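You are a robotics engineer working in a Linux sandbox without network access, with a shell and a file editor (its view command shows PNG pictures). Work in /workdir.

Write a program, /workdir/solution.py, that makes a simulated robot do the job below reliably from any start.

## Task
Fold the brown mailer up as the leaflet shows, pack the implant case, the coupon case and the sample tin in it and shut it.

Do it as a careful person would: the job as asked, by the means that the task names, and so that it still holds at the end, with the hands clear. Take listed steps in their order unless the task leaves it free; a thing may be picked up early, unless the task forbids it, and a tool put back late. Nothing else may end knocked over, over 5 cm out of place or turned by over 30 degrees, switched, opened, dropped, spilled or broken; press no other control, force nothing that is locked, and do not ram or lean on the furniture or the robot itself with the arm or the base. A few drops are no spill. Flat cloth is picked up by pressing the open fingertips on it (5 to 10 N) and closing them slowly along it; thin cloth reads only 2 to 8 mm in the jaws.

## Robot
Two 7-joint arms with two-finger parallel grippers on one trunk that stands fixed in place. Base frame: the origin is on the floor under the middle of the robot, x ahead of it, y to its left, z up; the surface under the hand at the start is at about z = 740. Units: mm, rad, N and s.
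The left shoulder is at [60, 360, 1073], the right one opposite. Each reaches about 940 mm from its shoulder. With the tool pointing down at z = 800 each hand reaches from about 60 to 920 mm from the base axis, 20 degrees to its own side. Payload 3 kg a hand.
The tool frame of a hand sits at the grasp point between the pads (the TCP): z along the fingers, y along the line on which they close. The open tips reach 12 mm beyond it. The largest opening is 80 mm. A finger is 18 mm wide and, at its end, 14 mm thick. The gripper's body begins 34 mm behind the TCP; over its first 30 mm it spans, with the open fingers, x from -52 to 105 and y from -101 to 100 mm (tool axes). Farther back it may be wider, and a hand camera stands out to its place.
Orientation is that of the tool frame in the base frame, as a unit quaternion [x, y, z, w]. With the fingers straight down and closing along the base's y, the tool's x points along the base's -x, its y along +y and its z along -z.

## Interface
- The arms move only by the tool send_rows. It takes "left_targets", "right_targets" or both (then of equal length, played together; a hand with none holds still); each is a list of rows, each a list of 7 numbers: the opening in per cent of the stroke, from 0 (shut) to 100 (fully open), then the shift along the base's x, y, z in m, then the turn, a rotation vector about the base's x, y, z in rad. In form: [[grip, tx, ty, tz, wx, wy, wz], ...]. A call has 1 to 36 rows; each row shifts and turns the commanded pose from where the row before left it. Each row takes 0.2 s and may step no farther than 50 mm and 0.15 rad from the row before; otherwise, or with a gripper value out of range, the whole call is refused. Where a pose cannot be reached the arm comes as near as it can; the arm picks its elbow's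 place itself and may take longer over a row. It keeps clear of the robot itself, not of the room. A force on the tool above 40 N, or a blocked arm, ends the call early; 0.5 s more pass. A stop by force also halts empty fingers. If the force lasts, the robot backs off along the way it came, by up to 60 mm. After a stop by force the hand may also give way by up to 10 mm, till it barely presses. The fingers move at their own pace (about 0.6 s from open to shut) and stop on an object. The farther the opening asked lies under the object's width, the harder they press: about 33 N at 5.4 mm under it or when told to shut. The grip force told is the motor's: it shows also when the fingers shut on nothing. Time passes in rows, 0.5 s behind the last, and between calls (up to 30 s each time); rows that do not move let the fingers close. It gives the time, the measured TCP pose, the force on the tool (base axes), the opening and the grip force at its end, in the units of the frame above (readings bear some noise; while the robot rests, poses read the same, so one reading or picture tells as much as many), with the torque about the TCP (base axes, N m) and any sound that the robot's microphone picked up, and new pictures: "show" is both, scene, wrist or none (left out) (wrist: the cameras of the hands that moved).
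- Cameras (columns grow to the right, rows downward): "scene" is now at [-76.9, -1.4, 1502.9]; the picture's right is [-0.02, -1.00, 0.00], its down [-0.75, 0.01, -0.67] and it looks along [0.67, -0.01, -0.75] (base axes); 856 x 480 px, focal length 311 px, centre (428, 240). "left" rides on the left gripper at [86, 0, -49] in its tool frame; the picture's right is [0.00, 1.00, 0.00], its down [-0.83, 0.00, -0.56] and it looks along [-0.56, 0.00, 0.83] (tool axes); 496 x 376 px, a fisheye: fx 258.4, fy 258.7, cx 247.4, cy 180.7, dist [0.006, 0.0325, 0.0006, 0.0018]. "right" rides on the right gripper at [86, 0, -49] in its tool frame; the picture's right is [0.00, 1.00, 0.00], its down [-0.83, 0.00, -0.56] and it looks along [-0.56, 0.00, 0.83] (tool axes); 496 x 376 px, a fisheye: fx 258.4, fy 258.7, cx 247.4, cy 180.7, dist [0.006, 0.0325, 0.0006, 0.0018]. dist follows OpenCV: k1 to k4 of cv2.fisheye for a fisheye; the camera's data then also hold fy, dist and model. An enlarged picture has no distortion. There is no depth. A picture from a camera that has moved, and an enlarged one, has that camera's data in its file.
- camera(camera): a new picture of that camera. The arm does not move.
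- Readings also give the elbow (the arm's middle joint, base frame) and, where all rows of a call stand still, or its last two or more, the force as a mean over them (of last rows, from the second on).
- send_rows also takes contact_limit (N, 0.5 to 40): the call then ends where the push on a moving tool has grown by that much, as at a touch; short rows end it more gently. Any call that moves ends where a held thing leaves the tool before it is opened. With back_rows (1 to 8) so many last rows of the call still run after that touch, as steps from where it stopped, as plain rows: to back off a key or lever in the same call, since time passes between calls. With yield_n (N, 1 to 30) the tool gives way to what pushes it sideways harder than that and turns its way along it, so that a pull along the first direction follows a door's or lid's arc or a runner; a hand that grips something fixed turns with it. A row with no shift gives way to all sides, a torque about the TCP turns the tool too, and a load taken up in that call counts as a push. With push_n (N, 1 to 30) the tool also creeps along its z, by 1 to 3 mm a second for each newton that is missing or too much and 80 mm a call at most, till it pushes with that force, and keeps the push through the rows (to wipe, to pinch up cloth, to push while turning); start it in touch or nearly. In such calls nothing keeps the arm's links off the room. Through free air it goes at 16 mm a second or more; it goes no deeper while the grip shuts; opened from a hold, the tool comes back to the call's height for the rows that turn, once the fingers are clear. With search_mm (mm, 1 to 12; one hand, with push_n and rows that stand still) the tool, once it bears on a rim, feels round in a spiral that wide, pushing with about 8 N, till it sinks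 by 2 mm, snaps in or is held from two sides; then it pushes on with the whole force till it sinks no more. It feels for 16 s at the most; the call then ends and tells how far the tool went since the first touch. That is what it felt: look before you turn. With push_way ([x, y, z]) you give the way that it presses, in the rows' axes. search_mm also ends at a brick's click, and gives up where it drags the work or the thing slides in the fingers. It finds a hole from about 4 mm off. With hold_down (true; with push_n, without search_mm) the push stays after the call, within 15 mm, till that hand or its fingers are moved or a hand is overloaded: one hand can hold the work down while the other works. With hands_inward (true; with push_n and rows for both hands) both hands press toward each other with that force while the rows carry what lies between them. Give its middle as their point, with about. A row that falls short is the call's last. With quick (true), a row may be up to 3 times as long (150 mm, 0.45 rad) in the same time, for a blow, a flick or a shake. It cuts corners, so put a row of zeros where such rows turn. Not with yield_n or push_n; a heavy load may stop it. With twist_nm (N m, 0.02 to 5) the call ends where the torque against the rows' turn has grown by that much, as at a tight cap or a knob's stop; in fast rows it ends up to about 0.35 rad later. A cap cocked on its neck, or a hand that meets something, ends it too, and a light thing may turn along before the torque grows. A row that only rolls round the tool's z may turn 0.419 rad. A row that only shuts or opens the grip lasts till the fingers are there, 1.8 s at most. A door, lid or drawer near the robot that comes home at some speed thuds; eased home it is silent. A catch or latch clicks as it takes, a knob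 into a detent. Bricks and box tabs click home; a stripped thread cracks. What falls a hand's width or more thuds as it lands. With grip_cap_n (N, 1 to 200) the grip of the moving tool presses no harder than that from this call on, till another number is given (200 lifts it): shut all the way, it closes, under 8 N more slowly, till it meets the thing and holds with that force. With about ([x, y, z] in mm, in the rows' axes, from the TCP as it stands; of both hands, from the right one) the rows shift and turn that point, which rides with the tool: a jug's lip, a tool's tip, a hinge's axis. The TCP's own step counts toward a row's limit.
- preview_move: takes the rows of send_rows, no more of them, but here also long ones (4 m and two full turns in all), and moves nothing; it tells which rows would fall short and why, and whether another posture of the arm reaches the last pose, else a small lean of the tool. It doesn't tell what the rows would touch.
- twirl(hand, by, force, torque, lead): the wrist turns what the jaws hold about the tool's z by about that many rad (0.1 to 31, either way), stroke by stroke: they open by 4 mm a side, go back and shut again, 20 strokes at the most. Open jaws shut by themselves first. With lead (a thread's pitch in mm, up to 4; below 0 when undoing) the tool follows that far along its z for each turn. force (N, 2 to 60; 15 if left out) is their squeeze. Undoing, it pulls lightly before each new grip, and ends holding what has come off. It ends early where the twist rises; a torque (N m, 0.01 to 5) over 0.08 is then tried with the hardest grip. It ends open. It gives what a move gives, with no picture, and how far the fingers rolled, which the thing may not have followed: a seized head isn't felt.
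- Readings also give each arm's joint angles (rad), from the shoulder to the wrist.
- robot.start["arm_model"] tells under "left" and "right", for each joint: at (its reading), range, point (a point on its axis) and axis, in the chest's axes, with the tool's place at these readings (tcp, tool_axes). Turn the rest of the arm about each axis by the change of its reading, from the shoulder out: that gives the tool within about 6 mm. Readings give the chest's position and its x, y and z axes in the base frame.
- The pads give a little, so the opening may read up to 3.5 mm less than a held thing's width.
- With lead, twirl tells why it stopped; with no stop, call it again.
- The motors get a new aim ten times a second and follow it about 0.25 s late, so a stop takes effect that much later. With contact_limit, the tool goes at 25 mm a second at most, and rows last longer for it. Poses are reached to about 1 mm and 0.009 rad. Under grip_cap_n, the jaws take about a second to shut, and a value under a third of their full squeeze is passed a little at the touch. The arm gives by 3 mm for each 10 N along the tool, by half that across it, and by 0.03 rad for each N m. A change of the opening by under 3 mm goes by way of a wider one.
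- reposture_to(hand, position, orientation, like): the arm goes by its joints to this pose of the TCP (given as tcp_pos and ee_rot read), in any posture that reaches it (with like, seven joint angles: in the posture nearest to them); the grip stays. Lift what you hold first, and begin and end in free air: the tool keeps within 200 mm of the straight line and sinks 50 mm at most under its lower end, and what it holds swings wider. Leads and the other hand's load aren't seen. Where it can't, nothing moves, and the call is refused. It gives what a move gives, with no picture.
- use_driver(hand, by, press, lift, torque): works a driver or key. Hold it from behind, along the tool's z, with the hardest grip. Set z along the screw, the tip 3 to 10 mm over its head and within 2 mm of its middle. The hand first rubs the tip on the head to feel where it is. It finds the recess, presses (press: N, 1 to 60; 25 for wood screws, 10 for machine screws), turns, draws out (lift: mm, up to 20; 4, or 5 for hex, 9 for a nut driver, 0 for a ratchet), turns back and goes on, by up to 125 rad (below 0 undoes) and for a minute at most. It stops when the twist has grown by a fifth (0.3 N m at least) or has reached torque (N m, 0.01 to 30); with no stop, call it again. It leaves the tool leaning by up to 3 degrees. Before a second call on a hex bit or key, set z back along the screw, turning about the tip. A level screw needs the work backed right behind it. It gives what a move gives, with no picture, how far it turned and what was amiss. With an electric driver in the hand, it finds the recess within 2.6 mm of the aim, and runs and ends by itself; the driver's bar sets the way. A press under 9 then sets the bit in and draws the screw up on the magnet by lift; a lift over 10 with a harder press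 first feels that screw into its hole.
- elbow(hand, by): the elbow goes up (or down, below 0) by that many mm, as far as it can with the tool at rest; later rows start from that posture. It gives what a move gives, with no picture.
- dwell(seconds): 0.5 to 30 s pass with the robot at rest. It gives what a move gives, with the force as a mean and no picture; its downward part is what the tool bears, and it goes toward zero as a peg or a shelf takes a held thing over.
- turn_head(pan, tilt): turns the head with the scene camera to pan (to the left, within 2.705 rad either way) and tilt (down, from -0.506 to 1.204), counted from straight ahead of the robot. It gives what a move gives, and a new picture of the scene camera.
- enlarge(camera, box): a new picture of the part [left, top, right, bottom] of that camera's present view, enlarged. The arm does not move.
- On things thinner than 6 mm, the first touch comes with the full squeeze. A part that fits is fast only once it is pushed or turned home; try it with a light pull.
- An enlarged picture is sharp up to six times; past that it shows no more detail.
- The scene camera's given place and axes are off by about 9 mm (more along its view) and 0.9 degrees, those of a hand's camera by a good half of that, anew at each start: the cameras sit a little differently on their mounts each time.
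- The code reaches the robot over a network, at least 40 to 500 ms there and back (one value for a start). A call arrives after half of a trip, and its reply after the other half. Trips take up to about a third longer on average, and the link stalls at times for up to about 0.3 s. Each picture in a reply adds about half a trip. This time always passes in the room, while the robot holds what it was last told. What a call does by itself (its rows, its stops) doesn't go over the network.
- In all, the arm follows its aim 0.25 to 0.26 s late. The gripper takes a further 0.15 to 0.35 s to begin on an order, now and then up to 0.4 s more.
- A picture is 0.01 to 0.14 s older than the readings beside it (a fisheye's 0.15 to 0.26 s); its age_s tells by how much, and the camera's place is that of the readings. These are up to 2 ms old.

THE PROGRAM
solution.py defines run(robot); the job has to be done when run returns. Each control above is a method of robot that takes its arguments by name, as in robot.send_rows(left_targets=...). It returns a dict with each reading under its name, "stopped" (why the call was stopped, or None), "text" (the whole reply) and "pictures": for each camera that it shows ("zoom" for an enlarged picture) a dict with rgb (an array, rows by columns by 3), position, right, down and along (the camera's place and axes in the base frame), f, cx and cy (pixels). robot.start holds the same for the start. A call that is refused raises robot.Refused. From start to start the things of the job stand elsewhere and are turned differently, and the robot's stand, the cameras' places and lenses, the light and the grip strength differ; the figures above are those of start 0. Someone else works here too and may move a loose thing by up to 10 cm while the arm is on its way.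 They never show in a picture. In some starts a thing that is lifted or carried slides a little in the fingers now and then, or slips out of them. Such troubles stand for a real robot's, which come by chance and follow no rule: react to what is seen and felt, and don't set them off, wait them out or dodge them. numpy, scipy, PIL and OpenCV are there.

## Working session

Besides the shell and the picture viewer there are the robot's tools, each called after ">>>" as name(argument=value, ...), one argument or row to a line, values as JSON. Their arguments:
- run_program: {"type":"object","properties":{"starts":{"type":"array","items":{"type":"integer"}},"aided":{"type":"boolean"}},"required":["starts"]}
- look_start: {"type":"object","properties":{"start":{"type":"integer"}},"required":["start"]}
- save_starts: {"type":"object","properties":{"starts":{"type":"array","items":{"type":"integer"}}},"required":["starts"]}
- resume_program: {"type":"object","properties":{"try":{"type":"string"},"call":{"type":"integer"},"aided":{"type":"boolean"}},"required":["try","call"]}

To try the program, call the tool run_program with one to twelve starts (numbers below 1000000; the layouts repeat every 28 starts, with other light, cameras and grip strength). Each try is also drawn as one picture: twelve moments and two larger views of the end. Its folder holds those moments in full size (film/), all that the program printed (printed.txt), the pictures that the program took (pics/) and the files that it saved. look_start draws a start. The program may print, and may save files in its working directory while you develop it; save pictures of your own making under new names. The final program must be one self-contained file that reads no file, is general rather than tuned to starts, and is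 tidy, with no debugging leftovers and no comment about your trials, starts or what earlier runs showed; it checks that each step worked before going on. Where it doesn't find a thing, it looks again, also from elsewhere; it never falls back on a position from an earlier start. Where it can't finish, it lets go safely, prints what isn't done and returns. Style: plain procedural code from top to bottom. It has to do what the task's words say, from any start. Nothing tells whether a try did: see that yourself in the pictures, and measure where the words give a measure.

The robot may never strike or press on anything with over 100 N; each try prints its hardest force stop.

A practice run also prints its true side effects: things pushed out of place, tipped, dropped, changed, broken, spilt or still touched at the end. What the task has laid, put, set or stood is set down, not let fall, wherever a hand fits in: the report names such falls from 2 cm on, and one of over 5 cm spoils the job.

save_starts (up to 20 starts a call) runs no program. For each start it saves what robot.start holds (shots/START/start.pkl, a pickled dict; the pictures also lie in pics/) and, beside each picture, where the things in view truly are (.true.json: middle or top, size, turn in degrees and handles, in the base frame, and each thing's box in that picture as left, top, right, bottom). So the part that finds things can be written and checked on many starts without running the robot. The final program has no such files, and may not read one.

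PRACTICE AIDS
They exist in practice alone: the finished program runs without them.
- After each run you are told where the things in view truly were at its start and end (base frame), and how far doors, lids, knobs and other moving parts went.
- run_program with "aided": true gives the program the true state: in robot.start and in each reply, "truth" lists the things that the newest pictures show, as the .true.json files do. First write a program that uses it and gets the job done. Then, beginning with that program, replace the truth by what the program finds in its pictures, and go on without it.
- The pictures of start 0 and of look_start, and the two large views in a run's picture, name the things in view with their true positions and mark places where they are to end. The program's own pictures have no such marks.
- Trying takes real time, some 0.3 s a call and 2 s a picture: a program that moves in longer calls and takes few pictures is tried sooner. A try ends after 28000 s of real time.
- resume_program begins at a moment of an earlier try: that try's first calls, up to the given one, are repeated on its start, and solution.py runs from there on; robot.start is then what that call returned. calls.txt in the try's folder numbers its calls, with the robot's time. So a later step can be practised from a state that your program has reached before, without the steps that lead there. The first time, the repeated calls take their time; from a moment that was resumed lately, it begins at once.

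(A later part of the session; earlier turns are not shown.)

```bash
cd /workdir; cat dev/steps.py
```

```text
def flap_up(h, az, hinge, L, side, final=112, lean=15):
    """friction-lift the flap whose hinge lies `hinge` from the middle toward azimuth az"""
    o = A(np.cos(np.radians(az)), np.sin(np.radians(az))); s = A(-o[1], o[0]) * side
    def W(r, z, l=0):
        R = tool(az, l, az); return tip((*(o * (hinge + r) + s), z), R), R
    goto(h, *W(L + 16, 100), 0); move(h, W(L + 16, 8), step=25); touch(h, 2)
    edge_lift(h, o, L, inB(pose(h)[0])[:2] @ o - hinge - L - 9); repb('lift')
    move(h, W(L + 20, 36), W(L + 20, 8), step=15); see('stage1', 200, (*(o * hinge), 20))
    k = L / 62
    move(h, W(L + 16, 4), W(L + 7, 4), W(L + 1, 16 * k), W(L - 7 * k, 27 * k), W(40 * k, 38 * k, lean / 2), W(11, 42 * k, lean),
         W(10.5 + 44 * k * np.cos(np.radians(final)), 44 * k * np.sin(np.radians(final)), lean), step=6); repb('in')
    move(h, W(L, 48, lean), W(L, 130, 0), step=20); see('stage2', 200, (*(o * hinge), 20))
def pinch_wall(h, v, sgn, ang, L, cam, u=0, z=34):
    """pinch an upright-ish wall whose hinge is at v and that leans toward sgn*v"""
    R = tool(cam); d = sgn * max(0, L * np.cos(np.radians(ang)) - 22)
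    goto(h, tip((u, v + d, 130), R), R, 100)
    move(h, (tip((u, v + d, z), R), R, 100, 25), (tip((u, v, z), R), R, 60, 4), (tip((u, v, z), R), R, 0)); grip(h, 0); repb('pinch')
def carry_over(h, top=156):
    p, R = aim(h); off = inB(p) - A(0, 220, 1.5)
    def P(b, l, extra=0):
        q = on('Lid', 0, 220, {'B': b, 'Lid': l}); d = q - A(0, 51.5, 1.5)
        return (B(*(q + off + extra * d / np.linalg.norm(d))), R)
    def go(*pts):
        play({h: [P(*w) for w in pts]}); repb(str(pts[-1])); look(260, (0, 80, 80))
    go(*[(b, 0, 1.5) for b in range(4, 41, 4)])
    go(*[(b, 0, 1.5) for b in range(44, 77, 4)])
    go(*[(b, 0, 1) for b in range(72, 23, -6)])
    go((30, -10), (36, -20), (42, -28), (50, -36), (60, -45))
    go(*[(b, -45 - (b - 60) * 0.3) for b in range(66, 121, 6)])
    go(*[(b, -45 - (b - 60) * 0.3) for b in range(126, top + 1, 6)])
    go(*[(b, -40) for b in (150, 140, 130, 120, 110, 100, 90)])
    grip(h, 60, 4); raw(h, [[0, 0, 15]] * 4); see('free')
def both(paths, **kw): return play(paths, **kw)
def cage(c1, yaw1=-90):
    c0, Rb0 = S['c'].copy(), S['Rb']; yaw0 = Rb0.as_euler('xyz', degrees=True)[2]; d = 1 if yaw0 > yaw1 else -1
    def W(h, c, z):
        s = -SIDE[h]; R = tool(0 if s > 0 else 180); return tip((s * (146.4 + c), -s * d * (66.5 + c), z), R), R
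    for h in SIDE: goto(h, *W(h, 8, 100), 0)
    play({h: route(h, [W(h, 8, 6)], 25) for h in SIDE})
    for h in SIDE: touch(h, 2)
    repb('down'); z = {h: aim(h)[0][2] - ZT - 12.3 + 0.9 for h in SIDE}; print(z)
    play({h: route(h, [W(h, 1, z[h])], 3) for h in SIDE}); repb('caged')
    n = int(max(abs(yaw1 - yaw0) / 3, np.linalg.norm(c1 - c0) / 8)) + 1; P = {h: [] for h in SIDE}
    for k in range(1, n + 1):
        S['c'] = c0 + (c1 - c0) * k / n; S['Rb'] = Rz(yaw0 + (yaw1 - yaw0) * k / n)
        for h in SIDE: P[h].append(W(h, 2, z[h]))
    play(P); repb('moved')
    play({h: route(h, [W(h, 5, z[h]), W(h, 5, 100)], 25) for h in SIDE})
def azv(az): return A(np.cos(np.radians(az)), np.sin(np.radians(az)), 0)
UP = A(0, 0, 1)
def lean_on(h, o, N):
    way = Bv(*-o).tolist()
    for i in range(6):
        raw(h, [[0, 0, 0]] * 5, push_n=N, push_way=way)
        if force(h) @ o > 0.7 * N: break
    repb('load'); return way
def pry(h, az, hinge, L, side, N=5, top=80):
    o = azv(az); s = A(-o[1], o[0], 0) * side; R = tool(az + 180)
    goto(h, tip(o * (hinge + L + 16) + s + UP * 100, R), R, 0); move(h, (tip(o * (hinge + L + 14) + s + UP * 6, R), R), step=25); settle(h, 0.8)
    repb('low'); way = lean_on(h, o, N)
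    p, R = aim(h); E0 = inB(p + R.apply([9, 0, 10.3]))
    def W(z, lam, over=0):
        R = tool(az + 180, lam, az)
        return tip(E0 + o * (np.sqrt(L * L - z * z) - L - over) + UP * z, R, (9, 0, 10.3)), R
    play({h: [W(z, l) for z, l in ((3, 3), (7, 7), (12, 11), (18, 12), (25, 12), (32, 12), (40, 12))]}, push_n=N, push_way=way); repb('lift')
    E0 = E0 + o * (o @ (inB(aim(h)[0]) - inB(W(40, 12)[0])))
    play({h: [W(z, 12, min(3, (z - 40) / 7)) for z in range(50, top + 1, 10)] + [W(top - 5, 12, -5), W(top - 10, 8, -20), W(top, 3, -40)]}); repb('pried')
    see('', 260, (0, 120, 40))
def pad(az, cam, lean, w):
    R = tool(cam, lean, az); s = np.sign(R.apply([0, 1, 0]) @ Bv(*azv(az)))
    return R, s
def tipz(h): p, R = pose(h); return (p + R.apply([0, 0, 12.3]))[2] - ZT
def cage(c1, yaw1=-90):
    c0, Rb0 = S['c'].copy(), S['Rb']; yaw0 = Rb0.as_euler('xyz', degrees=True)[2]; d = 1 if yaw0 > yaw1 else -1
    def W(h, c, z):
        s = -SIDE[h]; R = tool(0 if s > 0 else 180); return tip((s * (146.4 + c), -s * d * (66.5 + c), z), R), R
    for h in SIDE: goto(h, *W(h, 8, 100), 0)
    play({h: route(h, [W(h, 8, 8)], 25) for h in SIDE})
    z = {h: 2.0 for h in SIDE}
    def level(c):
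        for i in range(3):
            play({h: route(h, [W(h, c, z[h])], 2) for h in SIDE})
            e = {h: 1.4 - tipz(h) for h in SIDE}
            if max(map(abs, e.values())) < 0.35: break
            for h in SIDE: z[h] += 0.8 * e[h]
        repb('level')
    level(8); level(2)
    n = int(max(abs(yaw1 - yaw0) / 1.5, np.linalg.norm(c1 - c0) / 4)) + 1; P = {h: [] for h in SIDE}
    for k in range(1, n + 1):
        S['c'] = c0 + (c1 - c0) * k / n; S['Rb'] = Rz(yaw0 + (yaw1 - yaw0) * k / n)
        for h in SIDE: P[h].append(W(h, 2, z[h]))
        if k % 12 == 0 or k == n:
            play(P); repb('moved'); P = {h: [] for h in SIDE}
            for h in SIDE: z[h] += 0.7 * (1.4 - tipz(h))
    play({h: route(h, [W(h, 3, z[h] + 6), W(h, 5, 100)], 25) for h in SIDE})
def settle(h, z):
    for i in range(5):
        e = z - tipz(h)
        if abs(e) < 0.3: break
        n = int(abs(e) / 1.5) + 1; raw(h, [[0, 0, 0.9 * e / n]] * n)
def padpose(P, az, cam, lam, d, w=80):
    R, s = pad(az, cam, lam, w); return tip(A(*P), R, (0, s * w / 2, 12.3 - d)), R
def seesaw(edge, u=-25):
    ve = inB(A(edge, S['c'][1], ZT))[1]; print('edge v', ve)
    def Wa(lean, tilt, z=0):
        R, s = pad(-90, 0, lean, 80); t = np.radians(tilt); r = ve + 111
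        return tip((u, ve - r * np.cos(t), 3 + z - r * np.sin(t)), R, (0, s * 54, 12.3)), R
    goto('left', *padpose((u, 288, 120), 90, 180, 12, 0), 100); goto('right', *Wa(16, 0, 100), 100)
    play({'left': route('left', [padpose((u, 290, 12), 90, 180, 12, 0)], 20), 'right': route('right', [Wa(16, 0, 5)], 20)})
    play({'right': [Wa(16, t) for t in (-4, 0, 3, 6, 9, 12, 14)]}); repb('pressed'); see('', 260, (0, 80, 40), False)
    move('left', padpose((u, 281, 12), 90, 180, 12, 0), padpose((u, 273, 12), 90, 180, 12, 0), step=2.5); repb('in'); see('', 260, (0, 80, 40), False)
    play({'right': [Wa(l, t) for l, t in ((12, 13), (8, 10), (5, 7), (2, 3), (0, 0), (-1.5, -3))]}); repb('rocked'); see('', 260, (0, 80, 40), False)
    touch('right', 20, hold_down=True); repb('held'); see('', 260, (0, 80, 40), True)
    p, R = aim('left'); s = pad(90, 180, 12, 80)[1]; E = inB(p + R.apply([0, s * 40, 12.3 - 20])); print('edge', E)
    H = A(0, 51.5, 1.5); r = np.hypot(*(E - H)[1:]); t0 = np.degrees(np.arctan2(*(E - H)[:0:-1]))
    def P(t):
        q = r - min(4, (t - t0) * 0.25); return H + A(u, q * np.cos(np.radians(t)), q * np.sin(np.radians(t)))
    play({'left': [padpose(P(t), 90, 180, 12, 20) for t in np.arange(t0 + 2, 30, 2.5)]}); repb('30'); see('', 260, (0, 120, 60), False)
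    play({'left': [padpose(P(t), 90, 180, 12 * (65 - t) / 35, 20) for t in np.arange(30, 66, 5)]}); repb('65'); see('', 260, (0, 80, 100), False)
    move('left', padpose(P(45) + (0, 8, 0), 90, 180, 0, 20), padpose(P(30) + (0, 12, 10), 90, 180, 0, 0), padpose(P(30) + (0, 12, 80), 90, 180, 0, 0), step=15); see('free', 260, (0, 80, 100))
def tool2(cam, lu=0, lv=0):
    """camera side at azimuth cam; the body leans toward +u by lu, then toward +v by lv"""
    return S['Rb'] * Rx(-lv) * Ry(lu) * Rz(cam - 180) * DOWN
def padat(P, R, az, d, w):
    """the pad of the finger on side az touches P at d from its tip"""
    s = np.sign(R.apply([0, 1, 0]) @ Bv(*azv(az)))
    return tip(A(*P), R, (0, s * w / 2, 12.3 - d)), R, w / 0.8
def side_holder(h, u=155, N=25, lean=18, g=75):
    s = -SIDE[h]; R = tool2(0 if s > 0 else 180, s * lean)
    goto(h, tip((s * u, 0, 120), R), R, g); move(h, (tip((s * u, 0, 11), R), R), step=25); hold(h, N); repb('holder')
def front_wall(h='left', u=60, top=155):
    R = tool2(180, -8, -22)
    def E(t, r=69): t = np.radians(t); return A(u, -51.5 - r * np.cos(t), 1.5 + r * np.sin(t))
    goto(h, *padat(E(0) + (0, -14, 110), R, -90, 22, 80)[:2], 100)
    move(h, padat(E(0) + (0, -14, 30), R, -90, 22, 80), step=25); move(h, padat(E(0) + (0, -12, 0), R, -90, 22, 80), padat(E(0) + (0, -2, 0), R, -90, 22, 80), step=8); repb('at edge')
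    play({h: [padat(E(t, 71 - min(3, t / 12)), R, -90, 22, 80) for t in range(3, 43, 3)]}); repb('42'); see('', 220, (0, -20, 30), False)
    play({h: [padat(E(t), R, -90, 20, 80) for t in range(48, 111, 6)]}); repb('108'); see('', 220, (0, -20, 30), False)
    def T(t, r=50):
        n = A(0, -np.sin(np.radians(t)), -np.cos(np.radians(t)))
        return padat(E(t, r) + 1.5 * n, R, -90, 0, 80)
    play({h: [T(t) for t in range(114, top + 1, 6)] + [T(top)]}); repb('top'); see('', 220, (0, -20, 30), False)
    play({h: [T(t) for t in range(top - 10, 70, -10)]}); raw(h, [[0, 0, 25]] * 4); see('free', 220, (0, -20, 30), False)
def tuck_pose(b, l, d, u, r=38, lu=-5):
    """hand that pinches the tuck r from its crease; d is the tuck's direction"""
    R = tool2(180, lu, 90 - d); t = np.radians(d)
    return B(*(on('Lid', u, 220, {'B': b, 'Lid': l}) + r * A(0, np.cos(t), np.sin(t)))), R
def raise_back(h='left', u=30, b0=19):
    def E(t, r=230.5): t = np.radians(t); return A(u, 51.5 + r * np.cos(t), 1.5 + r * np.sin(t))
    def P(t, r, d=24): return padat(E(t, r), tool2(180, -5, 12 * min(1, (90 - t) / 40)), 90, d, 80)
    p, R, g = P(b0, 244)
    goto(h, p + (0, 0, 70), R, 100); move(h, (p, R), step=20)
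    play({h: [P(b0, 238), P(b0, 233)] + [P(t, 231 - min(3, (t - b0) / 5)) for t in np.arange(b0 + 3, 91, 4)] + [P(90, 228)]}); repb('90'); see('', 260, (0, 50, 120), False)
    R = tool2(180, -5, 0)
    play({h: [padat(E(90), R, 90, 36, w) for w in (80, 60, 40, 20, 3)] + [tuck_pose(90, 0, 90, u) + (0,)] * 3}); repb('pinched'); see('', 260, (0, 50, 120), False)
def chain_to(h, u, a, b, n):
    play({h: [tuck_pose(*(A(*a) + (A(*b) - A(*a)) * k / n), u) for k in range(1, n + 1)]}); repb(str(b)); see('', 260, (0, 80, 100), False)
def grasp_on(panel, u, v, az, ang, flip=False, back=0):
    """hand lying in the panel's plane, its wrist toward azimuth az of the flat blank"""
    Q, t = frames(ang)[panel]; z = -azv(az); y = UP * (-1 if flip else 1)
    R = S['Rb'] * Rot.from_matrix(Q @ np.c_[np.cross(y, z), y, z])
    return B(*(Q @ (A(u, v, 1.5) - back * z) + t)), R
def dwell(s): return call('dwell', seconds=s)
def raise_back(h='left', u=30, b0=19):
    def E(t, r=230.5): t = np.radians(t); return A(u, 51.5 + r * np.cos(t), 1.5 + r * np.sin(t))
    def P(t, r, d=24): return padat(E(t, r), tool2(180, -5, 12 * min(1, (90 - t) / 40)), 90, d, 80)
    p, R, g = P(b0, 244)
    goto(h, p + (0, 0, 70), R, 100); move(h, (p, R), step=20)
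    play({h: [P(b0, 238), P(b0, 233)] + [P(t, 231 - min(3, (t - b0) / 5)) for t in np.arange(b0 + 3, 91, 4)] + [P(90, 228)]}); dwell(3); repb('90'); see('', 260, (0, 50, 120), False)
    play({h: [P(t, 229) for t in range(84, 38, -7)]}); raw(h, [[0, 0, 20]] * 4); see('free', 260, (0, 50, 120), False)
def lid_back(h='left', b0=48):
    def G(b, l, back=0): return grasp_on('Lid', -85, 205, 140, {'B': b, 'Lid': l}, True, back)
    goto(h, *G(b0, 0, 110), 100); move(h, G(b0, 0), step=20); see('astride', 260, (0, 80, 80), False); grip(h, 0, 5); repb('pinched')
    W = [(b0, 0), (b0 + 7, -25), (75, -50), (110, -80), (135, -100), (146, -108), (87, -61)]
    for a, b in zip(W, W[1:]):
        n = int(np.abs(A(*a) - b).max() / 3.5) + 2
        play({h: [G(*(A(*a) + (A(*b) - A(*a)) * k / n)) for k in range(1, n + 1)]}); repb(str(b)); see('', 260, (0, 80, 80), False)
        if b[0] == 146: dwell(4)
    grip(h, 60, 4); move(h, G(87, -61, 110), step=20); see('free', 260, (0, 80, 80), False)
EAR = [(130, 88, 48), (130, 58, 48), (123, 30, 47), (108, 16, 44), (90, 18, 41), (80, 27, 40), (75, 38, 40), (73, 46, 40)]
def ear(h, t, first=False):
    s = -SIDE[h]; R = tool2(-90); W = lambda p, dz=0: (tip((s * p[0], t * p[1], p[2] + dz), R), R)
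    if first: goto(h, *W(EAR[0], 110), 0)
    move(h, W(EAR[0], 70), W(EAR[0]), step=20)
    for p in EAR[1:]: move(h, W(p), step=6); repb(str(p), h[0]); see('', 200, (0, 0, 40), False)
    move(h, W((82, 20, 44)), W((106, 12, 48)), W((126, 20, 52)), step=10); move(h, W((126, 20, 118)), step=20); see('free', 200, (0, 0, 40), False)
def ear_pose(s, t, u, v, va, z):
    """outer finger at (u, v), inner finger at va, for the corner (s, t)"""
    psi = np.arcsin((v - va) / 94); c = A(s * (u - 47 * np.cos(psi)), t * (v + va) / 2, z)
    R = tool2(-90 + s * t * np.degrees(psi)); return tip(c, R), R
EAR = [(128, 93, 35, 46), (128, 84, 50, 46), (128, 60, 50, 46), (124, 38, 50, 46), (110, 22, 50, 44), (92, 20, 46, 42), (78, 28, 44, 42), (69, 38, 44, 42)]
def ear(h, t, first=False):
    s = -SIDE[h]; W = lambda p, dz=0: ear_pose(s, t, *p[:3], p[3] + dz)
    if first: goto(h, *W(EAR[0], 110), 100)
    move(h, W(EAR[0], 70), W(EAR[0]), step=20)
    for p in EAR[1:]:
        r = move(h, W(p), step=6); repb(str(p), h[0]); see('', 200, (0, 0, 40), False)
        if r['stopped']: raise SystemExit
    dwell(2)
    move(h, W((80, 24, 38, 44)), W((104, 16, 34, 46)), W((124, 20, 30, 50)), step=10); move(h, W((124, 20, 30, 116)), step=20); see('free', 200, (0, 0, 40), False)
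def turned(pose_, P, axis, deg):
    Q = Rot.from_rotvec(np.radians(deg) * Bv(*axis)); c = B(*P)
    return c + Q.apply(pose_[0] - c), Q * pose_[1]
def wall_grip(s, f=90, u=55, r=52):
    R = tool2(0 if s > 0 else 180, s * 28); return turned((B(s * u, -51.5, 1.5 + r), R), (0, -51.5, 1.5), (1, 0, 0), 90 - f)
def pinch_front(h, f):
    s = -SIDE[h]; p, R = wall_grip(s, f); back = R.apply([0, 0, -1])
    goto(h, p + 90 * back + (0, 0, 40), R, 100); move(h, (p + 60 * back, R), (p, R), step=20); grip(h, 0, 5); repb('pinch')
    play({h: [wall_grip(s, a) for a in np.linspace(f, 90, 8)]}); see('upright', 220, (0, 0, 40), False)
def side_lift(h):
    s = -SIDE[h]; g = other(h); p0 = aim(g); az = 0 if s > 0 else 180
    roll = lambda a: turned(p0, (-s * 93.5, 0, 0), (0, -s, 0), a)
    play({g: [roll(a) for a in (2, 4, 6, 8, 10)]}); repb('rolled'); see('', 300, (0, 0, 40), False)
    def E(o, r=145): t = np.radians(o); return A(s * (93.5 + r * np.cos(t)), 0, 1.5 + r * np.sin(t))
    def P(o, r, d=22): return padat(E(o, r), tool2(-90, s * 15 * min(1, (90 - o) / 40)), az, d, 80)
    p, R, _ = P(16, 165); goto(h, p + (0, 0, 90), R, 100); move(h, (p, R), step=20); move(h, P(18, 152), P(20, 146), step=4); repb('ramp')
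    play({h: [P(o, 145) for o in np.linspace(22, 40, 8)], g: [roll(a) for a in np.linspace(9, 0, 8)]}); repb('40'); see('', 300, (0, 0, 40), False)
    touch(g, 10, hold_down=True); repb('held'); see('', 300, (0, 0, 40), True)
    play({h: [P(o, 143) for o in np.linspace(44, 94, 12)]}); repb('94'); see('', 300, (0, 0, 40), False)
    play({h: [P(o, 143) for o in np.linspace(88, 40, 7)]}); raw(h, [[0, 0, 20]] * 3); see('free', 300, (0, 0, 40), False)
def side_roll(h, o0):
    s = -SIDE[h]; R = tool2(-90)
    def K(u, z, w): return tip((s * (u + w / 2), 0, z), R), R, w / 0.8
    def E(o, d=18): t = np.radians(o); return K(93.5 + 145 * np.cos(t) + 16, 1.5 + 145 * np.sin(t) - d, 46)
    def F(phi, r): t = np.radians(phi); return K(90 - r * np.sin(t) + 5 * np.cos(t) + 14, 70 + r * np.cos(t) + 4 * np.sin(t), 46)
    def G(psi, r): t = np.radians(psi); u = 86.7 - r * np.cos(t) - 1.5 * np.sin(t); return K(u, 70.5 - r * np.sin(t) + 1.5 * np.cos(t), 95.5 - u)
    p = E(o0 - 12)[0]; move(h, (p + (0, 0, 75), R, 57), (p, R), step=20)
    def go(tag, path):
        r = play({h: path}); repb(tag); see('', 220, (s * 60, 0, 40), False)
        if r['stopped']: raise SystemExit
    go('up', [E(o) for o in np.arange(o0 - 8, 91, 4)])
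    go('45', [F(a, 55) for a in range(5, 46, 7)]); go('90', [F(a, 52) for a in range(50, 91, 8)])
    go('down 40', [G(a, 36) for a in range(0, 41, 8)]); go('down 70', [G(a, 40) for a in range(46, 71, 6)])
    go('down 88', [G(a, 42) for a in range(74, 89, 4)])
    go('squeeze', [G(90, 42)[:2] + (0,)] * 5)
    go('open', [G(90, 42)[:2] + (45,)] * 4); raw(h, [[0, 0, 20]] * 5); see('free', 220, (0, 0, 40), False)
```

```bash
cd /workdir; cat dev/steps2.py; cat dev/steps3.py
```

```text
def play0(paths, **kw): return _play(paths, **kw)
_play = play
def play(paths, **kw):
    import re
    for k in range(6):
        fine = {}
        for h in paths:
            fine[h], last = [], aim(h)
            for w in paths[h]: fine[h] += [x + tuple(w[2:3]) for x in line(last[0], last[1], w[0], w[1], 45, 0.14)]; last = w
        n = max(map(len, fine.values())); done = 0
        for i in range(0, n, 36):
            r = _play({h: (p[i:i + 36] or p[-1:]) for h, p in fine.items()}, **kw)
            if r['stopped']: break
        if not r['stopped'] or 'left the tool' not in r['text']: return r
        done = i + int(re.search(r'stopped in row (\d+)', r['text']).group(1)) - 1 if 'stopped in row' in r['text'] else n
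        paths = {h: (p[done:] or p[-1:]) for h, p in fine.items()}
    return r
def posture(h, p, R, tilts=(20, 10, 30, 40, 0)):
    best = None
    for k, tilt in enumerate(tilts):
        for q7 in (-2.4, -0.8, 0.8):
            q = ik(h, p, R, A(0.2, 0.3, 0.2, 2.0, 0, 1.0, q7), np.radians(tilt))
            if q is None: continue
            cost = 0.05 * k + np.sum(np.maximum(0, 0.6 - margin(h, q)) ** 2) * 4 + 0.05 * (q[0] ** 2 + q[2] ** 2) + 0.1 * q[4] ** 2 + 2 * max(0, 0.3 - q[5])
            if best is None or cost < best[0]: best = cost, q
    return None if best is None else best[1]
_goto2 = goto
def goto(h, p, R, grip=None):
    r = _goto2(h, p, R, grip)
    if np.linalg.norm(pose(h)[0] - p) > 8: repb('GOTO FAILED'); raise SystemExit
    return r
def jq(h): return np.round(joints(h), 1).tolist()
def front_wall(h='left', u=60, top=156):
    R = tool2(180, -8, -22)
    def E(t, r=69): t = np.radians(t); return A(u, -51.5 - r * np.cos(t), 1.5 + r * np.sin(t))
    goto(h, *padat(E(0) + (0, -14, 110), R, -90, 22, 80)[:2], 100)
    move(h, padat(E(0) + (0, -14, 30), R, -90, 22, 80), step=25); move(h, padat(E(0) + (0, -12, 0), R, -90, 22, 80), padat(E(0) + (0, -2, 0), R, -90, 22, 80), step=8)
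    play({h: [padat(E(t, 71 - min(3, t / 12)), R, -90, 22, 80) for t in range(3, 43, 3)]}); repb('42')
    def T(t, r=54):
        n = A(0, -np.sin(np.radians(t)), -np.cos(np.radians(t)))
        return padat(E(t, r) + 1.5 * n, R, -90, 0, 80)
    play({h: [padat(E(t), R, -90, 20, 80) for t in range(48, 111, 6)] + [T(t) for t in range(114, 139, 6)]}); repb('138')
    for t in range(144, 170, 3):
        play({h: [T(t)] * 2}); repb('t%d' % t, 'l'); see('', 220, (0, -20, 30), False)
        if np.linalg.norm(force(h)) > 17: break
    play({h: [T(t) for t in range(top - 10, 80, -10)]}); raw(h, [[0, 0, 25]] * 4); see('free', 220, (0, -20, 30), True)
def lid_back(h='left', b0=46):
    def G(b, l, back=0): return grasp_on('Lid', -85, 205, 140, {'B': b, 'Lid': l}, True, back)
    goto(h, *G(b0, 0, 110), 100); move(h, G(b0, 0), step=20); grip(h, 0, 5); repb('pinched'); print(jq(h))
    W = [(b0, 0), (b0 + 7, -25), (75, -50), (110, -80), (135, -100), (144, -106), (87, -61)]
    for a, b in zip(W, W[1:]):
        n = int(np.abs(A(*a) - b).max() / 3.5) + 2
        play({h: [G(*(A(*a) + (A(*b) - A(*a)) * k / n)) for k in range(1, n + 1)]}); repb(str(b)); see('', 260, (0, 80, 80), False)
    grip(h, 60, 4); move(h, G(87, -61, 110), step=20); see('free', 260, (0, 80, 80), True)
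def let_go(h, z=150):
    p, R = aim(h); move(h, (p + (0, 0, 15), R), step=5); rise(h, z)
def carry(h, to, f=80):
    s = -SIDE[h]; R = tool2(0 if s > 0 else 180)
    def W(a): return B(s * 35, -51.5 - 56 * np.cos(np.radians(a)), 57), R
    goto(h, W(f)[0] + (0, 0, 80), R, 100); move(h, W(f), step=20); move(h, W(90) + (30,), step=3); grip(h, 0, 4); repb('pinch')
    let_go(other(h)); home(other(h))
    c0 = S['c']; S['c'] = A(*to, ZT); S['Rb'] = Rz(-90); R = tool2(0 if s > 0 else 180)
    move(h, W(90), step=8); grip(h, 60, 4); rise(h, 150); see('carried', 260, (0, 40, 40), False)
def side_holder(h, u=155, N=25, lean=18, g=75):
    s = -SIDE[h]; R = tool2(0 if s > 0 else 180, s * lean)
    goto(h, tip((s * u, 0, 120), R), R, g); move(h, (tip((s * u, 0, 9), R), R), step=25); hold(h, N); repb('holder'); print(jq(h))
EARS = [(131, 78, 48, 38), (128, 60, 48, 38), (124, 38, 48, 38), (110, 22, 48, 38), (92, 20, 46, 38), (78, 28, 44, 38), (69, 38, 44, 38)]
def ear(h, t, first=False):
    s = -SIDE[h]; W = lambda p, dz=0: ear_pose(s, t, *p[:3], p[3] + dz)
    start = [(160, 94, 39, 46), (160, 94, 63, 38), (134, 94, 63, 38)] if t > 0 else [(131, 104, 39, 38)]
    if first: goto(h, *W(start[0], 110), 100)
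    move(h, W(start[0], 80), W(start[0]), step=20)
    for p in start[1:] + EARS:
        r = move(h, W(p), step=6); repb(str(p), h[0]); see('', 200, (0, 0, 40), False)
        if r['stopped']: raise SystemExit
    move(h, W((80, 24, 38, 40)), W((104, 16, 34, 44)), W((124, 20, 30, 50)), step=10); move(h, W((124, 20, 30, 126)), step=20); see('free', 200, (0, 0, 40), True); print(jq(h))
def postures(h, p, R):
    found = []
    for tilt in (0, 10, 20, 30, 40, 50):
        for q7 in (-2.4, -0.8, 0.8):
            q = ik(h, p, R, A(0.2, 0.3, 0.2, 2.0, 0, 1.0, q7), np.radians(tilt))
            if q is None or any(np.abs(q - k).max() < 0.1 for _, k in found): continue
            room = gap(q, joints('right')) if h == 'left' else gap(joints('left'), q)
            cost = ((tilt - 25) / 60) ** 2 + np.sum(np.maximum(0, 0.6 - margin(h, q)) ** 2) * 4 + 0.05 * (q[0] ** 2 + q[2] ** 2) + 0.05 * q[4] ** 2 + 2 * max(0, 0.3 - q[5]) + max(0, 40 - room) / 40
            found.append((cost, q))
    return [q for _, q in sorted(found, key=lambda f: f[0])]
def goto(h, p, R, grip=None):
    if 'arm' not in S: arm_setup(S['robot'].start if 'arm_model' in S['robot'].start else ARM0)
    if grip is not None and grip != S['grip'][h]:
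        S['grip'][h] = grip; raw(h, [[0, 0, 0]])
    for like in [{'like': q.tolist()} for q in postures(h, p, R)[:4]] + [{}]:
        try: r = call('reposture_to', hand=h, position=[float(x) for x in p], orientation=R.as_quat().tolist(), **like)
        except S['robot'].Refused as e: print('   refused', h, np.round(like.get('like', 0), 1).tolist()); continue
        if np.linalg.norm(pose(h)[0] - p) < 8: S.setdefault('aim', {})[h] = (A(*p), R); return r
        repb('GOTO SHORT'); sync(h)
    raise SystemExit
def let_go(h, z=150):
    raw(h, [[0, 0, 0]] * 4, push_n=1, push_way=[0, 0, -1]); repb('eased', h[0]); raw(h, [[0, 0, 1.5], [0, 0, 3], [0, 0, 8]]); rise(h, z)
SAFE = 240
def reach(h, p, R, g=None, z=SAFE):
    rise(h, z); q = A(p[0], p[1], max(p[2], ZT + z)); goto(h, q, R, g)
    if q[2] > p[2]: move(h, (p, R), step=35)
def home(h): reach(h, A(430, SIDE[h] * 400, ZT + SAFE + 20), DOWN)
_play2 = play
def play(paths, **kw):
    r = _play2(paths, **kw)
    if r['stopped'] and 'contact_limit' not in kw or 'out of reach' in r['text']: see('abort', 260, (0, 40, 40), False); raise SystemExit
    return r
def carry(h, to, f=86):
    s = -SIDE[h]; R = tool2(0 if s > 0 else 180)
    def W(a): return B(s * 35, -51.5 - 56 * np.cos(np.radians(a)), 57), R
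    reach(h, *W(f), 100); move(h, W(90) + (30,), step=3); grip(h, 0, 4); repb('pinch')
    let_go(other(h)); home(other(h))
    S['c'] = A(*to, ZT); S['Rb'] = Rz(-90); R = tool2(0 if s > 0 else 180)
    move(h, W(90), step=8); grip(h, 60, 4); rise(h, 150); see('carried', 260, (0, 40, 40), False)
def side_holder(h, u=155, N=25, lean=18, g=75):
    s = -SIDE[h]; R = tool2(0 if s > 0 else 180, s * lean)
    reach(h, tip((s * u, 0, 30), R), R, g); move(h, (tip((s * u, 0, 8), R), R), step=10); hold(h, N); repb('holder'); print(jq(h))
EARS = [(131, 80, 48, 36), (128, 60, 48, 38), (124, 38, 48, 38), (110, 22, 48, 38), (92, 20, 46, 38), (78, 28, 44, 38), (69, 38, 44, 38)]
def ear(h, t, first=False, show=True):
    s = -SIDE[h]; W = lambda p, dz=0: ear_pose(s, t, *p[:3], p[3] + dz)
    start = [(162, 101, 39, 50), (162, 101, 66, 34), (134, 101, 66, 34)] if t > 0 else [(131, 104, 39, 36)]
    if first: reach(h, *W(start[0], 80), 100)
    move(h, W(start[0], 80), W(start[0]), step=20)
    if show:
        for p in start[1:] + EARS: move(h, W(p), step=6); repb(str(p), h[0]); see('', 200, (0, 0, 40), False)
    else: move(h, *[W(p) for p in start[1:] + EARS], step=6); repb('over', h[0]); see('', 200, (0, 0, 40), False)
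    move(h, W((80, 24, 38, 40)), W((104, 16, 34, 44)), W((124, 20, 30, 50)), step=10); move(h, W((124, 20, 30, 126)), step=20); see('free', 200, (0, 0, 40), True); print(jq(h))
def ear_grip(s, b=90, lean=6):
    R = tool2(-90, 0, lean); return B(*on('eRB' if s > 0 else 'eLB', s * 121, 101.5, {'B': b, 'eRB': 90, 'eLB': 90})), R
def pinch_ear(h, b0):
    s = -SIDE[h]; p, R = ear_grip(s, b0, 28); back = R.apply([0, 0, -1]); o = Bv(s * 6, 0, 0)
    move(h, (p + o + 70 * back, R, 60), step=25); move(h, (p + o + 40 * back, R), (p + o, R), step=15); move(h, (p, R, 20), step=3); grip(h, 0, 4); repb('ear pinched'); see('', 220, (0, 0, 40), False)
    play({h: [ear_grip(s, b, 6 + 22 * (90 - b) / (90 - b0)) for b in np.linspace(b0, 90, 12)]}); repb('upright'); see('', 220, (0, 0, 40), False)
def nudge_front(h, u):
    R = tool2(-90, 0, -12)
    move(h, (tip((u, -105, 130), R), R, 0), (tip((u, -105, 45), R), R), step=25); move(h, (tip((u, -62, 45), R), R), step=6); repb('nudged'); see('', 220, (0, 0, 40), False)
    move(h, (tip((u, -85, 45), R), R), step=6); move(h, (tip((u, -85, 130), R), R), step=25); see('', 220, (0, 0, 40), True)
def side_lift(h, v=-22, lv=-12):
    s = -SIDE[h]; g = other(h); p0 = aim(g); az = 0 if s > 0 else 180
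    roll = lambda a: turned(p0, (-s * 93.5, 0, 0), (0, -s, 0), a)
    def E(o, r=145): t = np.radians(o); return A(s * (93.5 + r * np.cos(t)), v, 1.5 + r * np.sin(t))
    def P(o, r, d=22, w=80): return padat(E(o, r), tool2(-90, s * 15 * min(1, (90 - o) / 40), lv * min(1, max(0, o - 30) / 30)), az, d, w)
    p, R, _ = P(16, 165); move(h, (p + (0, 0, 110), R, 100), step=30)
    play({g: [roll(a) for a in (2, 4, 6, 8, 10)]}); repb('rolled'); see('', 300, (0, 0, 40), False)
    move(h, (p, R), step=20); move(h, P(18, 152), P(20, 146), step=4); repb('ramp')
    play({h: [P(o, 145) for o in np.linspace(22, 40, 8)], g: [roll(a) for a in np.linspace(9, 0, 8)]}); repb('40'); see('', 300, (0, 0, 40), False)
    touch(g, 20, hold_down=True); repb('held'); see('', 300, (0, 0, 40), True)
    play({h: [P(o, 143, 22, w) for o, w in zip(np.linspace(44, 94, 12), np.linspace(76, 30, 12))]}); repb('94'); see('', 300, (0, 0, 40), False)
    play({h: [P(o, 143, 22, 30) for o in np.linspace(88, 40, 7)]}); raw(h, [[0, 0, 20]] * 3); see('free', 300, (0, 0, 40), False)
def side_roll(h, o0, v=-26, lv=-12):
    s = -SIDE[h]; R = tool2(-90, 0, lv)
    def K(u, z, w): return tip((s * (u + w / 2), v, z), R), R, w / 0.8
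    def E(o, d=18): t = np.radians(o); return K(93.5 + 145 * np.cos(t) + 16, 1.5 + 145 * np.sin(t) - d, 46)
    def F(phi, r): t = np.radians(phi); return K(90 - r * np.sin(t) + 5 * np.cos(t) + 14, 70 + r * np.cos(t) + 4 * np.sin(t), 46)
    def G(psi, r): t = np.radians(psi); u = 86.7 - r * np.cos(t) - 1.5 * np.sin(t); return K(u, 70.5 - r * np.sin(t) + 1.5 * np.cos(t), 95.5 - u)
    p = E(o0 - 12)[0]; move(h, (p + (0, 0, 75), R, 57), (p, R), step=20)
    def go(tag, path): play({h: path}); repb(tag); see('', 220, (s * 60, 0, 40), False)
    go('up', [E(o) for o in np.arange(o0 - 8, 91, 4)])
    go('45', [F(a, 55) for a in range(5, 46, 7)]); go('90', [F(a, 52) for a in range(50, 91, 8)])
    go('down 40', [G(a, 36) for a in range(0, 41, 8)]); go('down 70', [G(a, 40) for a in range(46, 71, 6)])
    go('down 88', [G(a, 42) for a in range(74, 89, 4)])
    go('squeeze', [G(90, 42)[:2] + (0,)] * 5)
def pinch_ear(h, b0):
    s = -SIDE[h]; p, R = ear_grip(s, b0, 28); back = R.apply([0, 0, -1]); o = Bv(s * 6, 0, 0)
    move(h, (p + o + 70 * back, R, 60), step=25); move(h, (p + o + 40 * back, R), (p + o, R), step=15); move(h, (p, R, 20), step=3); grip(h, 0, 7, grip_cap_n=3); repb('ear pinched'); see('', 220, (0, 0, 40), False)
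    play({h: [ear_grip(s, b, 6 + 22 * (92 - b) / (92 - b0)) for b in np.linspace(b0, 92, 12)]}); repb('upright'); see('', 220, (0, 0, 40), False)
    grip(h, 0, 4, grip_cap_n=200); repb('tight')
def preview(paths):
    n = max(map(len, paths.values())); rows = {}
    for h, path in paths.items():
        p, R = aim(h); rr = []
        for i in range(n):
            w = path[min(i, len(path) - 1)]
            rr.append([float(w[2] if len(w) > 2 else S['grip'][h]), *((w[0] - p) / 1000).tolist(), *(w[1] * R.inv()).as_rotvec().tolist()]); p, R = w[:2]
        rows[h + '_targets'] = rr
    return S['robot'].preview_move(**rows)['text']
def roll_path(s, v, lv):
    R = tool2(-90, 0, lv)
    def K(u, z, w): return tip((s * (u + w / 2), v, z), R), R, w / 0.8
    def E(o, d=18): t = np.radians(o); return K(93.5 + 145 * np.cos(t) + 16, 1.5 + 145 * np.sin(t) - d, 46)
    def F(phi, r): t = np.radians(phi); return K(90 - r * np.sin(t) + 5 * np.cos(t) + 14, 70 + r * np.cos(t) + 4 * np.sin(t), 46)
    def G(psi, r): t = np.radians(psi); u = 86.7 - r * np.cos(t) - 1.5 * np.sin(t); return K(u, 70.5 - r * np.sin(t) + 1.5 * np.cos(t), 95.5 - u)
    return [E(60), E(90), F(20, 55), F(45, 55), F(70, 52), F(90, 52), G(0, 36), G(40, 36), G(70, 40), G(90, 42)]
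def repb(tag='', hands='lr'):
    r = S['r']
    print('#%d %s' % (S.get('n',0), tag), *['| %s %s F%s w%.1f/%.0f' % (h[0], inB(A(*r[h + '_tcp_pos'])+pose(h)[1].apply([0,0,12])), S['Rb'].inv().apply(r[h + '_contact_force']), r[h+'_grip_width'], r[h+'_finger_force']) for h in ('left', 'right') if h[0] in hands])
    for l in r['text'].split('\n'):
        if not any(l.startswith(k) for k in ('clock','left_','right_','chest','head pan','left joints','right joints','stops so far')): print('    >', l[:130])
def pinch_ear(h, b0):
    s = -SIDE[h]; p, R = ear_grip(s, b0, 28); back = R.apply([0, 0, -1]); o = Bv(s * 6, 0, 0)
    move(h, (p + o + 70 * back, R, 60), step=25); move(h, (p + o + 40 * back, R), (p + o, R), step=15); move(h, (p, R, 20), step=3); grip(h, 0, 7, grip_cap_n=3); repb('ear pinched'); see('', 220, (0, 0, 40), False)
    play({h: [ear_grip(s, b, 20 + 8 * (77 - b) / (77 - b0)) for b in np.linspace(b0, 77, 8)]}); repb('77'); see('', 220, (0, 0, 40), False)
    grip(h, 0, 4, grip_cap_n=200); repb('tight'); grip(h, 0, 8); repb('tight')
def side_lift(h, v=-22, lv=-12):
    s = -SIDE[h]; g = other(h); p0 = aim(g); az = 0 if s > 0 else 180
    roll = lambda a: turned(p0, (-s * 93.5, 0, 0), (0, -s, 0), a)
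    def E(o, r=145): t = np.radians(o); return A(s * (93.5 + r * np.cos(t)), v, 1.5 + r * np.sin(t))
    def P(o, r, d=22, w=80): return padat(E(o, r), tool2(-90, s * 15 * min(1, (90 - o) / 40), lv * min(1, max(0, o - 30) / 30)), az, d, w)
    p, R, _ = P(16, 165); move(h, (p + (0, 0, 110), R, 100), step=30)
    play({g: [roll(a) for a in (2, 4, 6, 8, 10)]}); repb('rolled'); see('', 300, (0, 0, 40), False)
    move(h, (p, R), step=20); move(h, P(18, 152), P(20, 146), step=4); repb('ramp')
    play({h: [P(o, 145) for o in np.linspace(22, 40, 8)], g: [roll(a) for a in np.linspace(9, 0, 8)]}); repb('40'); see('', 300, (0, 0, 40), False)
    play({h: [P(o, 143, 22, w) for o, w in zip(np.linspace(44, 85, 10), np.linspace(76, 30, 10))]}); repb('85'); see('', 300, (0, 0, 40), False)
    play({g: [turned(p0, (0, 51.5, 1.5), (1, 0, 0), a) for a in np.linspace(2, 14, 5)]}); repb('B up'); see('', 300, (0, 0, 40), False)
    touch(g, 12, hold_down=True); repb('held'); see('', 300, (0, 0, 40), True)
    play({h: [P(o, 143, 22, 30) for o in np.linspace(80, 36, 7)]}); raw(h, [[0, 0, 20]] * 3); see('free', 300, (0, 0, 40), False)
def nudge_front(h, u):
    R = tool2(-90, 0, -12); w = np.sign(u) * 140
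    move(h, (tip((w, -100, 130), R), R, 0), (tip((w, -100, 60), R), R), (tip((u, -100, 48), R), R), step=25); move(h, (tip((u, -61, 48), R), R), step=6); repb('nudged'); see('', 220, (0, 0, 40), False)
    move(h, (tip((u, -95, 48), R), R), step=8); move(h, (tip((w, -100, 60), R), R), (tip((w, -100, 140), R), R), step=25); see('', 220, (0, 0, 40), True)
def latch(h, v=-26, lv=-12):
    s = -SIDE[h]; R = tool2(-90, 0, lv)
    def K(u, z, w): return tip((s * (u + w / 2), v, z), R), R, w / 0.8
    play({h: [K(95.2 - w, 36, w) for w in (22, 19, 16, 13, 11, 9, 9, 9)]}); repb('squeezed'); see('', 220, (s * 60, 0, 40), False)
    for z in (33, 31, 29, 27, 25, 23):
        play({h: [K(86.2, z, 9)] * 2}); repb('z%d' % z); see('', 220, (s * 60, 0, 40), False)
        if force(h)[2] > 24: break
    play({h: [K(86.2, 31, 9)] * 2})
    grip(h, 30, 4); see('open', 220, (s * 60, 0, 40), False); raw(h, [[0,0,20]]*3); see('free', 220, (0, 0, 40), False)
def hand_zoom(h, P, half=40):
    pic = call('camera', camera=h)['pictures'][h]; c = project(pic, B(*P))[0]; w = half * pic['f'] / np.linalg.norm(B(*P) - pic['position'])
    return call('enlarge', camera=h, box=[int(c[0] - w), int(c[1] - w * .75), int(c[0] + w), int(c[1] + w * .75)])
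def fine(tag, s=-1):
    r = zoom_at(B(s * 60, 0, 40), 220); a = {SHORT.get(t['name'].replace('brown mailer ', '')): t['now'] for t in r['truth'] if 'now' in t}; n = 'L' if s < 0 else 'R'
    print('    ', tag, {k: a.get(k) for k in ('o' + n, 't' + n, 'i' + n, 'F', 'B')})
def latch(h, v=-33, lv=-4):
    s = -SIDE[h]; R = tool2(-90, 0, lv)
    def K(z, w, ask=None): return tip((s * (95.2 - w / 2), v, z), R), R, (ask or w) / 0.8
    play({h: [K(36, w) for w in (22, 22, 22, 19, 16, 13, 11)] + [K(36, 9, 7)] * 4}); repb('squeezed'); fine('', s)
    for z in (31, 28, 26, 24, 22, 20, 18):
        play({h: [K(z, 9, 7)] * 2}); repb('z%d' % z); fine('', s)
        if force(h)[2] > 28: break
    play({h: [K(30, 9, 7)] * 2})
    grip(h, 30, 4); fine('open', s); raw(h, [[0,0,20]]*3); see('free', 220, (0, 0, 40), False)
def ear_flat(h, u=62):
    s = -SIDE[h]; R = tool2(0 if s > 0 else 180)
    def W(u, v0, v1, z=38, ask=None): return tip((s * u, (v0 + v1) / 2, z), R), R, (v1 - v0 if ask is None else ask) / 0.8
    move(h, W(122, -82, -28, 130), step=25); move(h, W(122, -82, -28), step=20); move(h, W(u, -82, -28), step=6); repb('swept', h[0]); see('', 200, (0, 0, 40), False)
    play({h: [W(u, -53 - k * 29, -48 + k * 20) for k in (0.8, 0.6, 0.4, 0.2, 0.1)] + [W(u, -53, -50, ask=0)] * 4}); repb('flat', h[0]); see('', 200, (0, 0, 40), False)
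    play({h: [W(u, -53.5, v) for v in (-46, -46, -40, -32, -24, -16, -8, 0, 8, 8)]}); see('opened', 200, (0, 0, 40), False)
    move(h, W(u, -62, 8), W(u, -62, 8, 130), step=20); see('free', 200, (0, 0, 40), False)
def pinch_ear(h, b0, b1=76):
    s = -SIDE[h]; L = lambda b: 6 + 90 - b; p, R = ear_grip(s, b0, L(b0)); back = R.apply([0, 0, -1]); o = Bv(s * 6, 0, 0)
    move(h, (p + o + (0, 0, 75), R, 60), step=25); move(h, (p + o, R), step=15); move(h, (p, R, 20), step=3); grip(h, 0, 4); repb('ear pinched'); see('', 220, (0, 0, 40), False)
    play({h: [ear_grip(s, b, L(b)) for b in np.linspace(b0, b1, 8)]}); repb('76'); see('', 220, (0, 0, 40), False)
def side_roll(h, o0, v=-28, lv=-10):
    s = -SIDE[h]; R = tool2(-90, 0, lv); g = other(h)
    def K(u, z, w): return tip((s * (u + w / 2), v, z), R), R, w / 0.8
    def E(o, d=18): t = np.radians(o); return K(93.5 + 145 * np.cos(t) + 16, 1.5 + 145 * np.sin(t) - d, 46)
    def F(phi, r): t = np.radians(phi); return K(90 - r * np.sin(t) + 5 * np.cos(t) + 14, 70 + r * np.cos(t) + 4 * np.sin(t), 46)
    def G(psi, r): t = np.radians(psi); u = 86.7 - r * np.cos(t) - 1.5 * np.sin(t); return K(u, 70.5 - r * np.sin(t) + 1.5 * np.cos(t), 95.5 - u)
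    p = E(o0 - 12)[0]; move(h, (p + (0, 0, 75), R, 57), (p, R), step=20)
    play({h: [E(o) for o in np.arange(o0 - 8, 91, 4)] + [F(a, 55) for a in range(5, 46, 7)] + [F(a, 52) for a in range(50, 91, 8)]}); repb('90'); fine('', s)
    play({h: [G(a, 36) for a in range(0, 41, 8)] + [G(a, 40) for a in range(46, 71, 6)]}); repb('70'); fine('', s)
    raw(g, [[0, 0, 0]] * 4, push_n=2, push_way=[0, 0, -1])
def latch(h, v=-31, lv=-6):
    s = -SIDE[h]; R = tool2(-90, 0, lv)
    def K(z, w, ask=None): return tip((s * (95.2 - w / 2), v, z), R), R, (ask or w) / 0.8
    play({h: [K(36, w) for w in (22, 22, 19, 16, 13, 11)] + [K(36, 9, 7)] * 4}); repb('squeezed'); fine('', s)
    for z in (30, 26, 22, 19):
        play({h: [K(z, 9, 7)] * 3}); repb('z%d' % z); fine('', s)
        if force(h)[2] > 22: break
    play({h: [K(30, 9, 7)] * 2})
    grip(h, 30, 4); raw(h, [[0,0,20]]*3); see('free', 220, (0, 0, 40), False)
def front_jaws(h, u, v0, v1, z=38, ask=None):
    s = -SIDE[h]; R = tool2(0 if s > 0 else 180)
    return tip((s * u, (v0 + v1) / 2, z), R), R, (v1 - v0 if ask is None else ask) / 0.8
def ear_flat(h, u=62):
    W = lambda *a, **k: front_jaws(h, *a, **k)
    move(h, W(122, -82, -28, 130), step=25); move(h, W(122, -82, -28), step=20); move(h, W(u, -82, -28), step=6)
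    play({h: [W(u, -55 - k * 27, -48 + k * 20) for k in (0.8, 0.6, 0.4, 0.2, 0.1)] + [W(u, -53, -46, ask=0)] * 4}); repb('flat', h[0])
def ear_free(h, u=62):
    W = lambda *a, **k: front_jaws(h, *a, **k)
    play({h: [W(u, -53.5, v) for v in (-44, -44, -40, -32, -24, -16, -8, 0, 8, 8)]})
    move(h, W(u, -62, 8), W(u, -62, 8, 130), step=20); see('free', 200, (0, 0, 40), False)
def pinch_front(h, u=62):
    W = lambda *a, **k: front_jaws(h, *a, **k)
    move(h, W(u + 60, -80, -25, 130), W(u, -80, -25, 130), W(u, -80, -25), step=25); play({h: [W(u, -53, -50, ask=w) for w in (40, 20, 0, 0, 0, 0)]}); repb('front pinched')
def side_lift(h):
    s = -SIDE[h]; g = other(h); p0 = aim(g); az = 0 if s > 0 else 180
    roll = lambda a: turned(p0, (-s * 93.5, 0, 0), (0, -s, 0), a)
    def E(o, r=145): t = np.radians(o); return A(s * (93.5 + r * np.cos(t)), 0, 1.5 + r * np.sin(t))
    def P(o, r, d=22, w=80): return padat(E(o, r), tool2(-90, s * 15 * min(1, (90 - o) / 40)), az, d, w)
    p, R, _ = P(16, 165); move(h, (p + (0, 0, 110), R, 100), step=30)
    play({g: [roll(a) for a in (2, 4, 6, 8, 10)]}); repb('rolled'); see('', 300, (0, 0, 40), False)
    move(h, (p, R), step=20); move(h, P(18, 152), P(20, 146), step=4)
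    play({h: [P(o, 145) for o in np.linspace(22, 40, 8)], g: [roll(a) for a in np.linspace(9, 0, 8)]}); repb('40'); see('', 300, (0, 0, 40), False)
    play({h: [P(o, 143, 22, w) for o, w in zip(np.linspace(44, 85, 10), np.linspace(76, 30, 10))]}); repb('85'); see('', 300, (0, 0, 40), False)
    play({h: [P(o, 143, 22, 30) for o in np.linspace(80, 36, 7)]}); raw(h, [[0, 0, 20]] * 3); see('free', 300, (0, 0, 40), False)
def ear(h, t, first=False, show=False):
    s = -SIDE[h]; W = lambda p, dz=0: ear_pose(s, t, *p[:3], p[3] + dz)
    start = [(162, 101, 39, 50), (162, 101, 66, 34), (134, 101, 66, 34)] if t > 0 else [(131, 104, 39, 36)]
    if first: reach(h, *W(start[0], 80), 100)
    move(h, W(start[0], 80), W(start[0]), step=20)
    move(h, *[W(p) for p in start[1:] + (EARS if t > 0 else EARS[:-1])], step=6); repb('over', h[0]); see('', 200, (0, 0, 40), False)
    move(h, W((84, 24, 38, 40)), W((104, 16, 34, 44)), W((124, 20, 30, 50)), step=10); move(h, W((124, 20, 30, 126)), step=20)
def pinch_ear(h, b0, b1=90):
    s = -SIDE[h]; L = lambda b: 6 + 90 - b; p, R = ear_grip(s, b0, L(b0)); o = Bv(s * 6, 0, 0)
    move(h, (p + o + Bv(s * 60, 0, 90), R, 60), (p + o + (0, 0, 75), R), step=25); move(h, (p + o, R), step=15); move(h, (p, R, 20), step=3); grip(h, 0, 4); repb('ear pinched'); see('', 220, (0, 0, 40), False)
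    play({h: [ear_grip(s, b, L(b)) for b in np.linspace(b0, b1, 12)]}); repb('90'); see('', 220, (0, 0, 40), False)
def latch(h, v=-31, lv=-6):
    s = -SIDE[h]; R = tool2(-90, 0, lv)
    def K(z, w, ask=None): return tip((s * (95.2 - w / 2), v, z), R), R, (ask or w) / 0.8
    play({h: [K(36, w) for w in (22, 22, 19, 16, 13, 11)] + [K(36, 9, 7)] * 4}); repb('squeezed'); fine('', s)
    for z in (30, 26, 22, 19):
        play({h: [K(z, 9, 7)] * 3}); repb('z%d' % z); fine('', s)
        if force(h)[2] > 22: break
    play({h: [K(30, 9, 7)] * 2})
def hold_wall(h, v=20, lv=6):
    s = -SIDE[h]; R = tool2(-90, 0, lv)
    move(h, (tip((s * 90, v, 100), R), R, 45), (tip((s * 90, v, 42), R), R), step=20); grip(h, 0, 4); repb('wall held'); see('', 220, (0, 0, 40), False)
```

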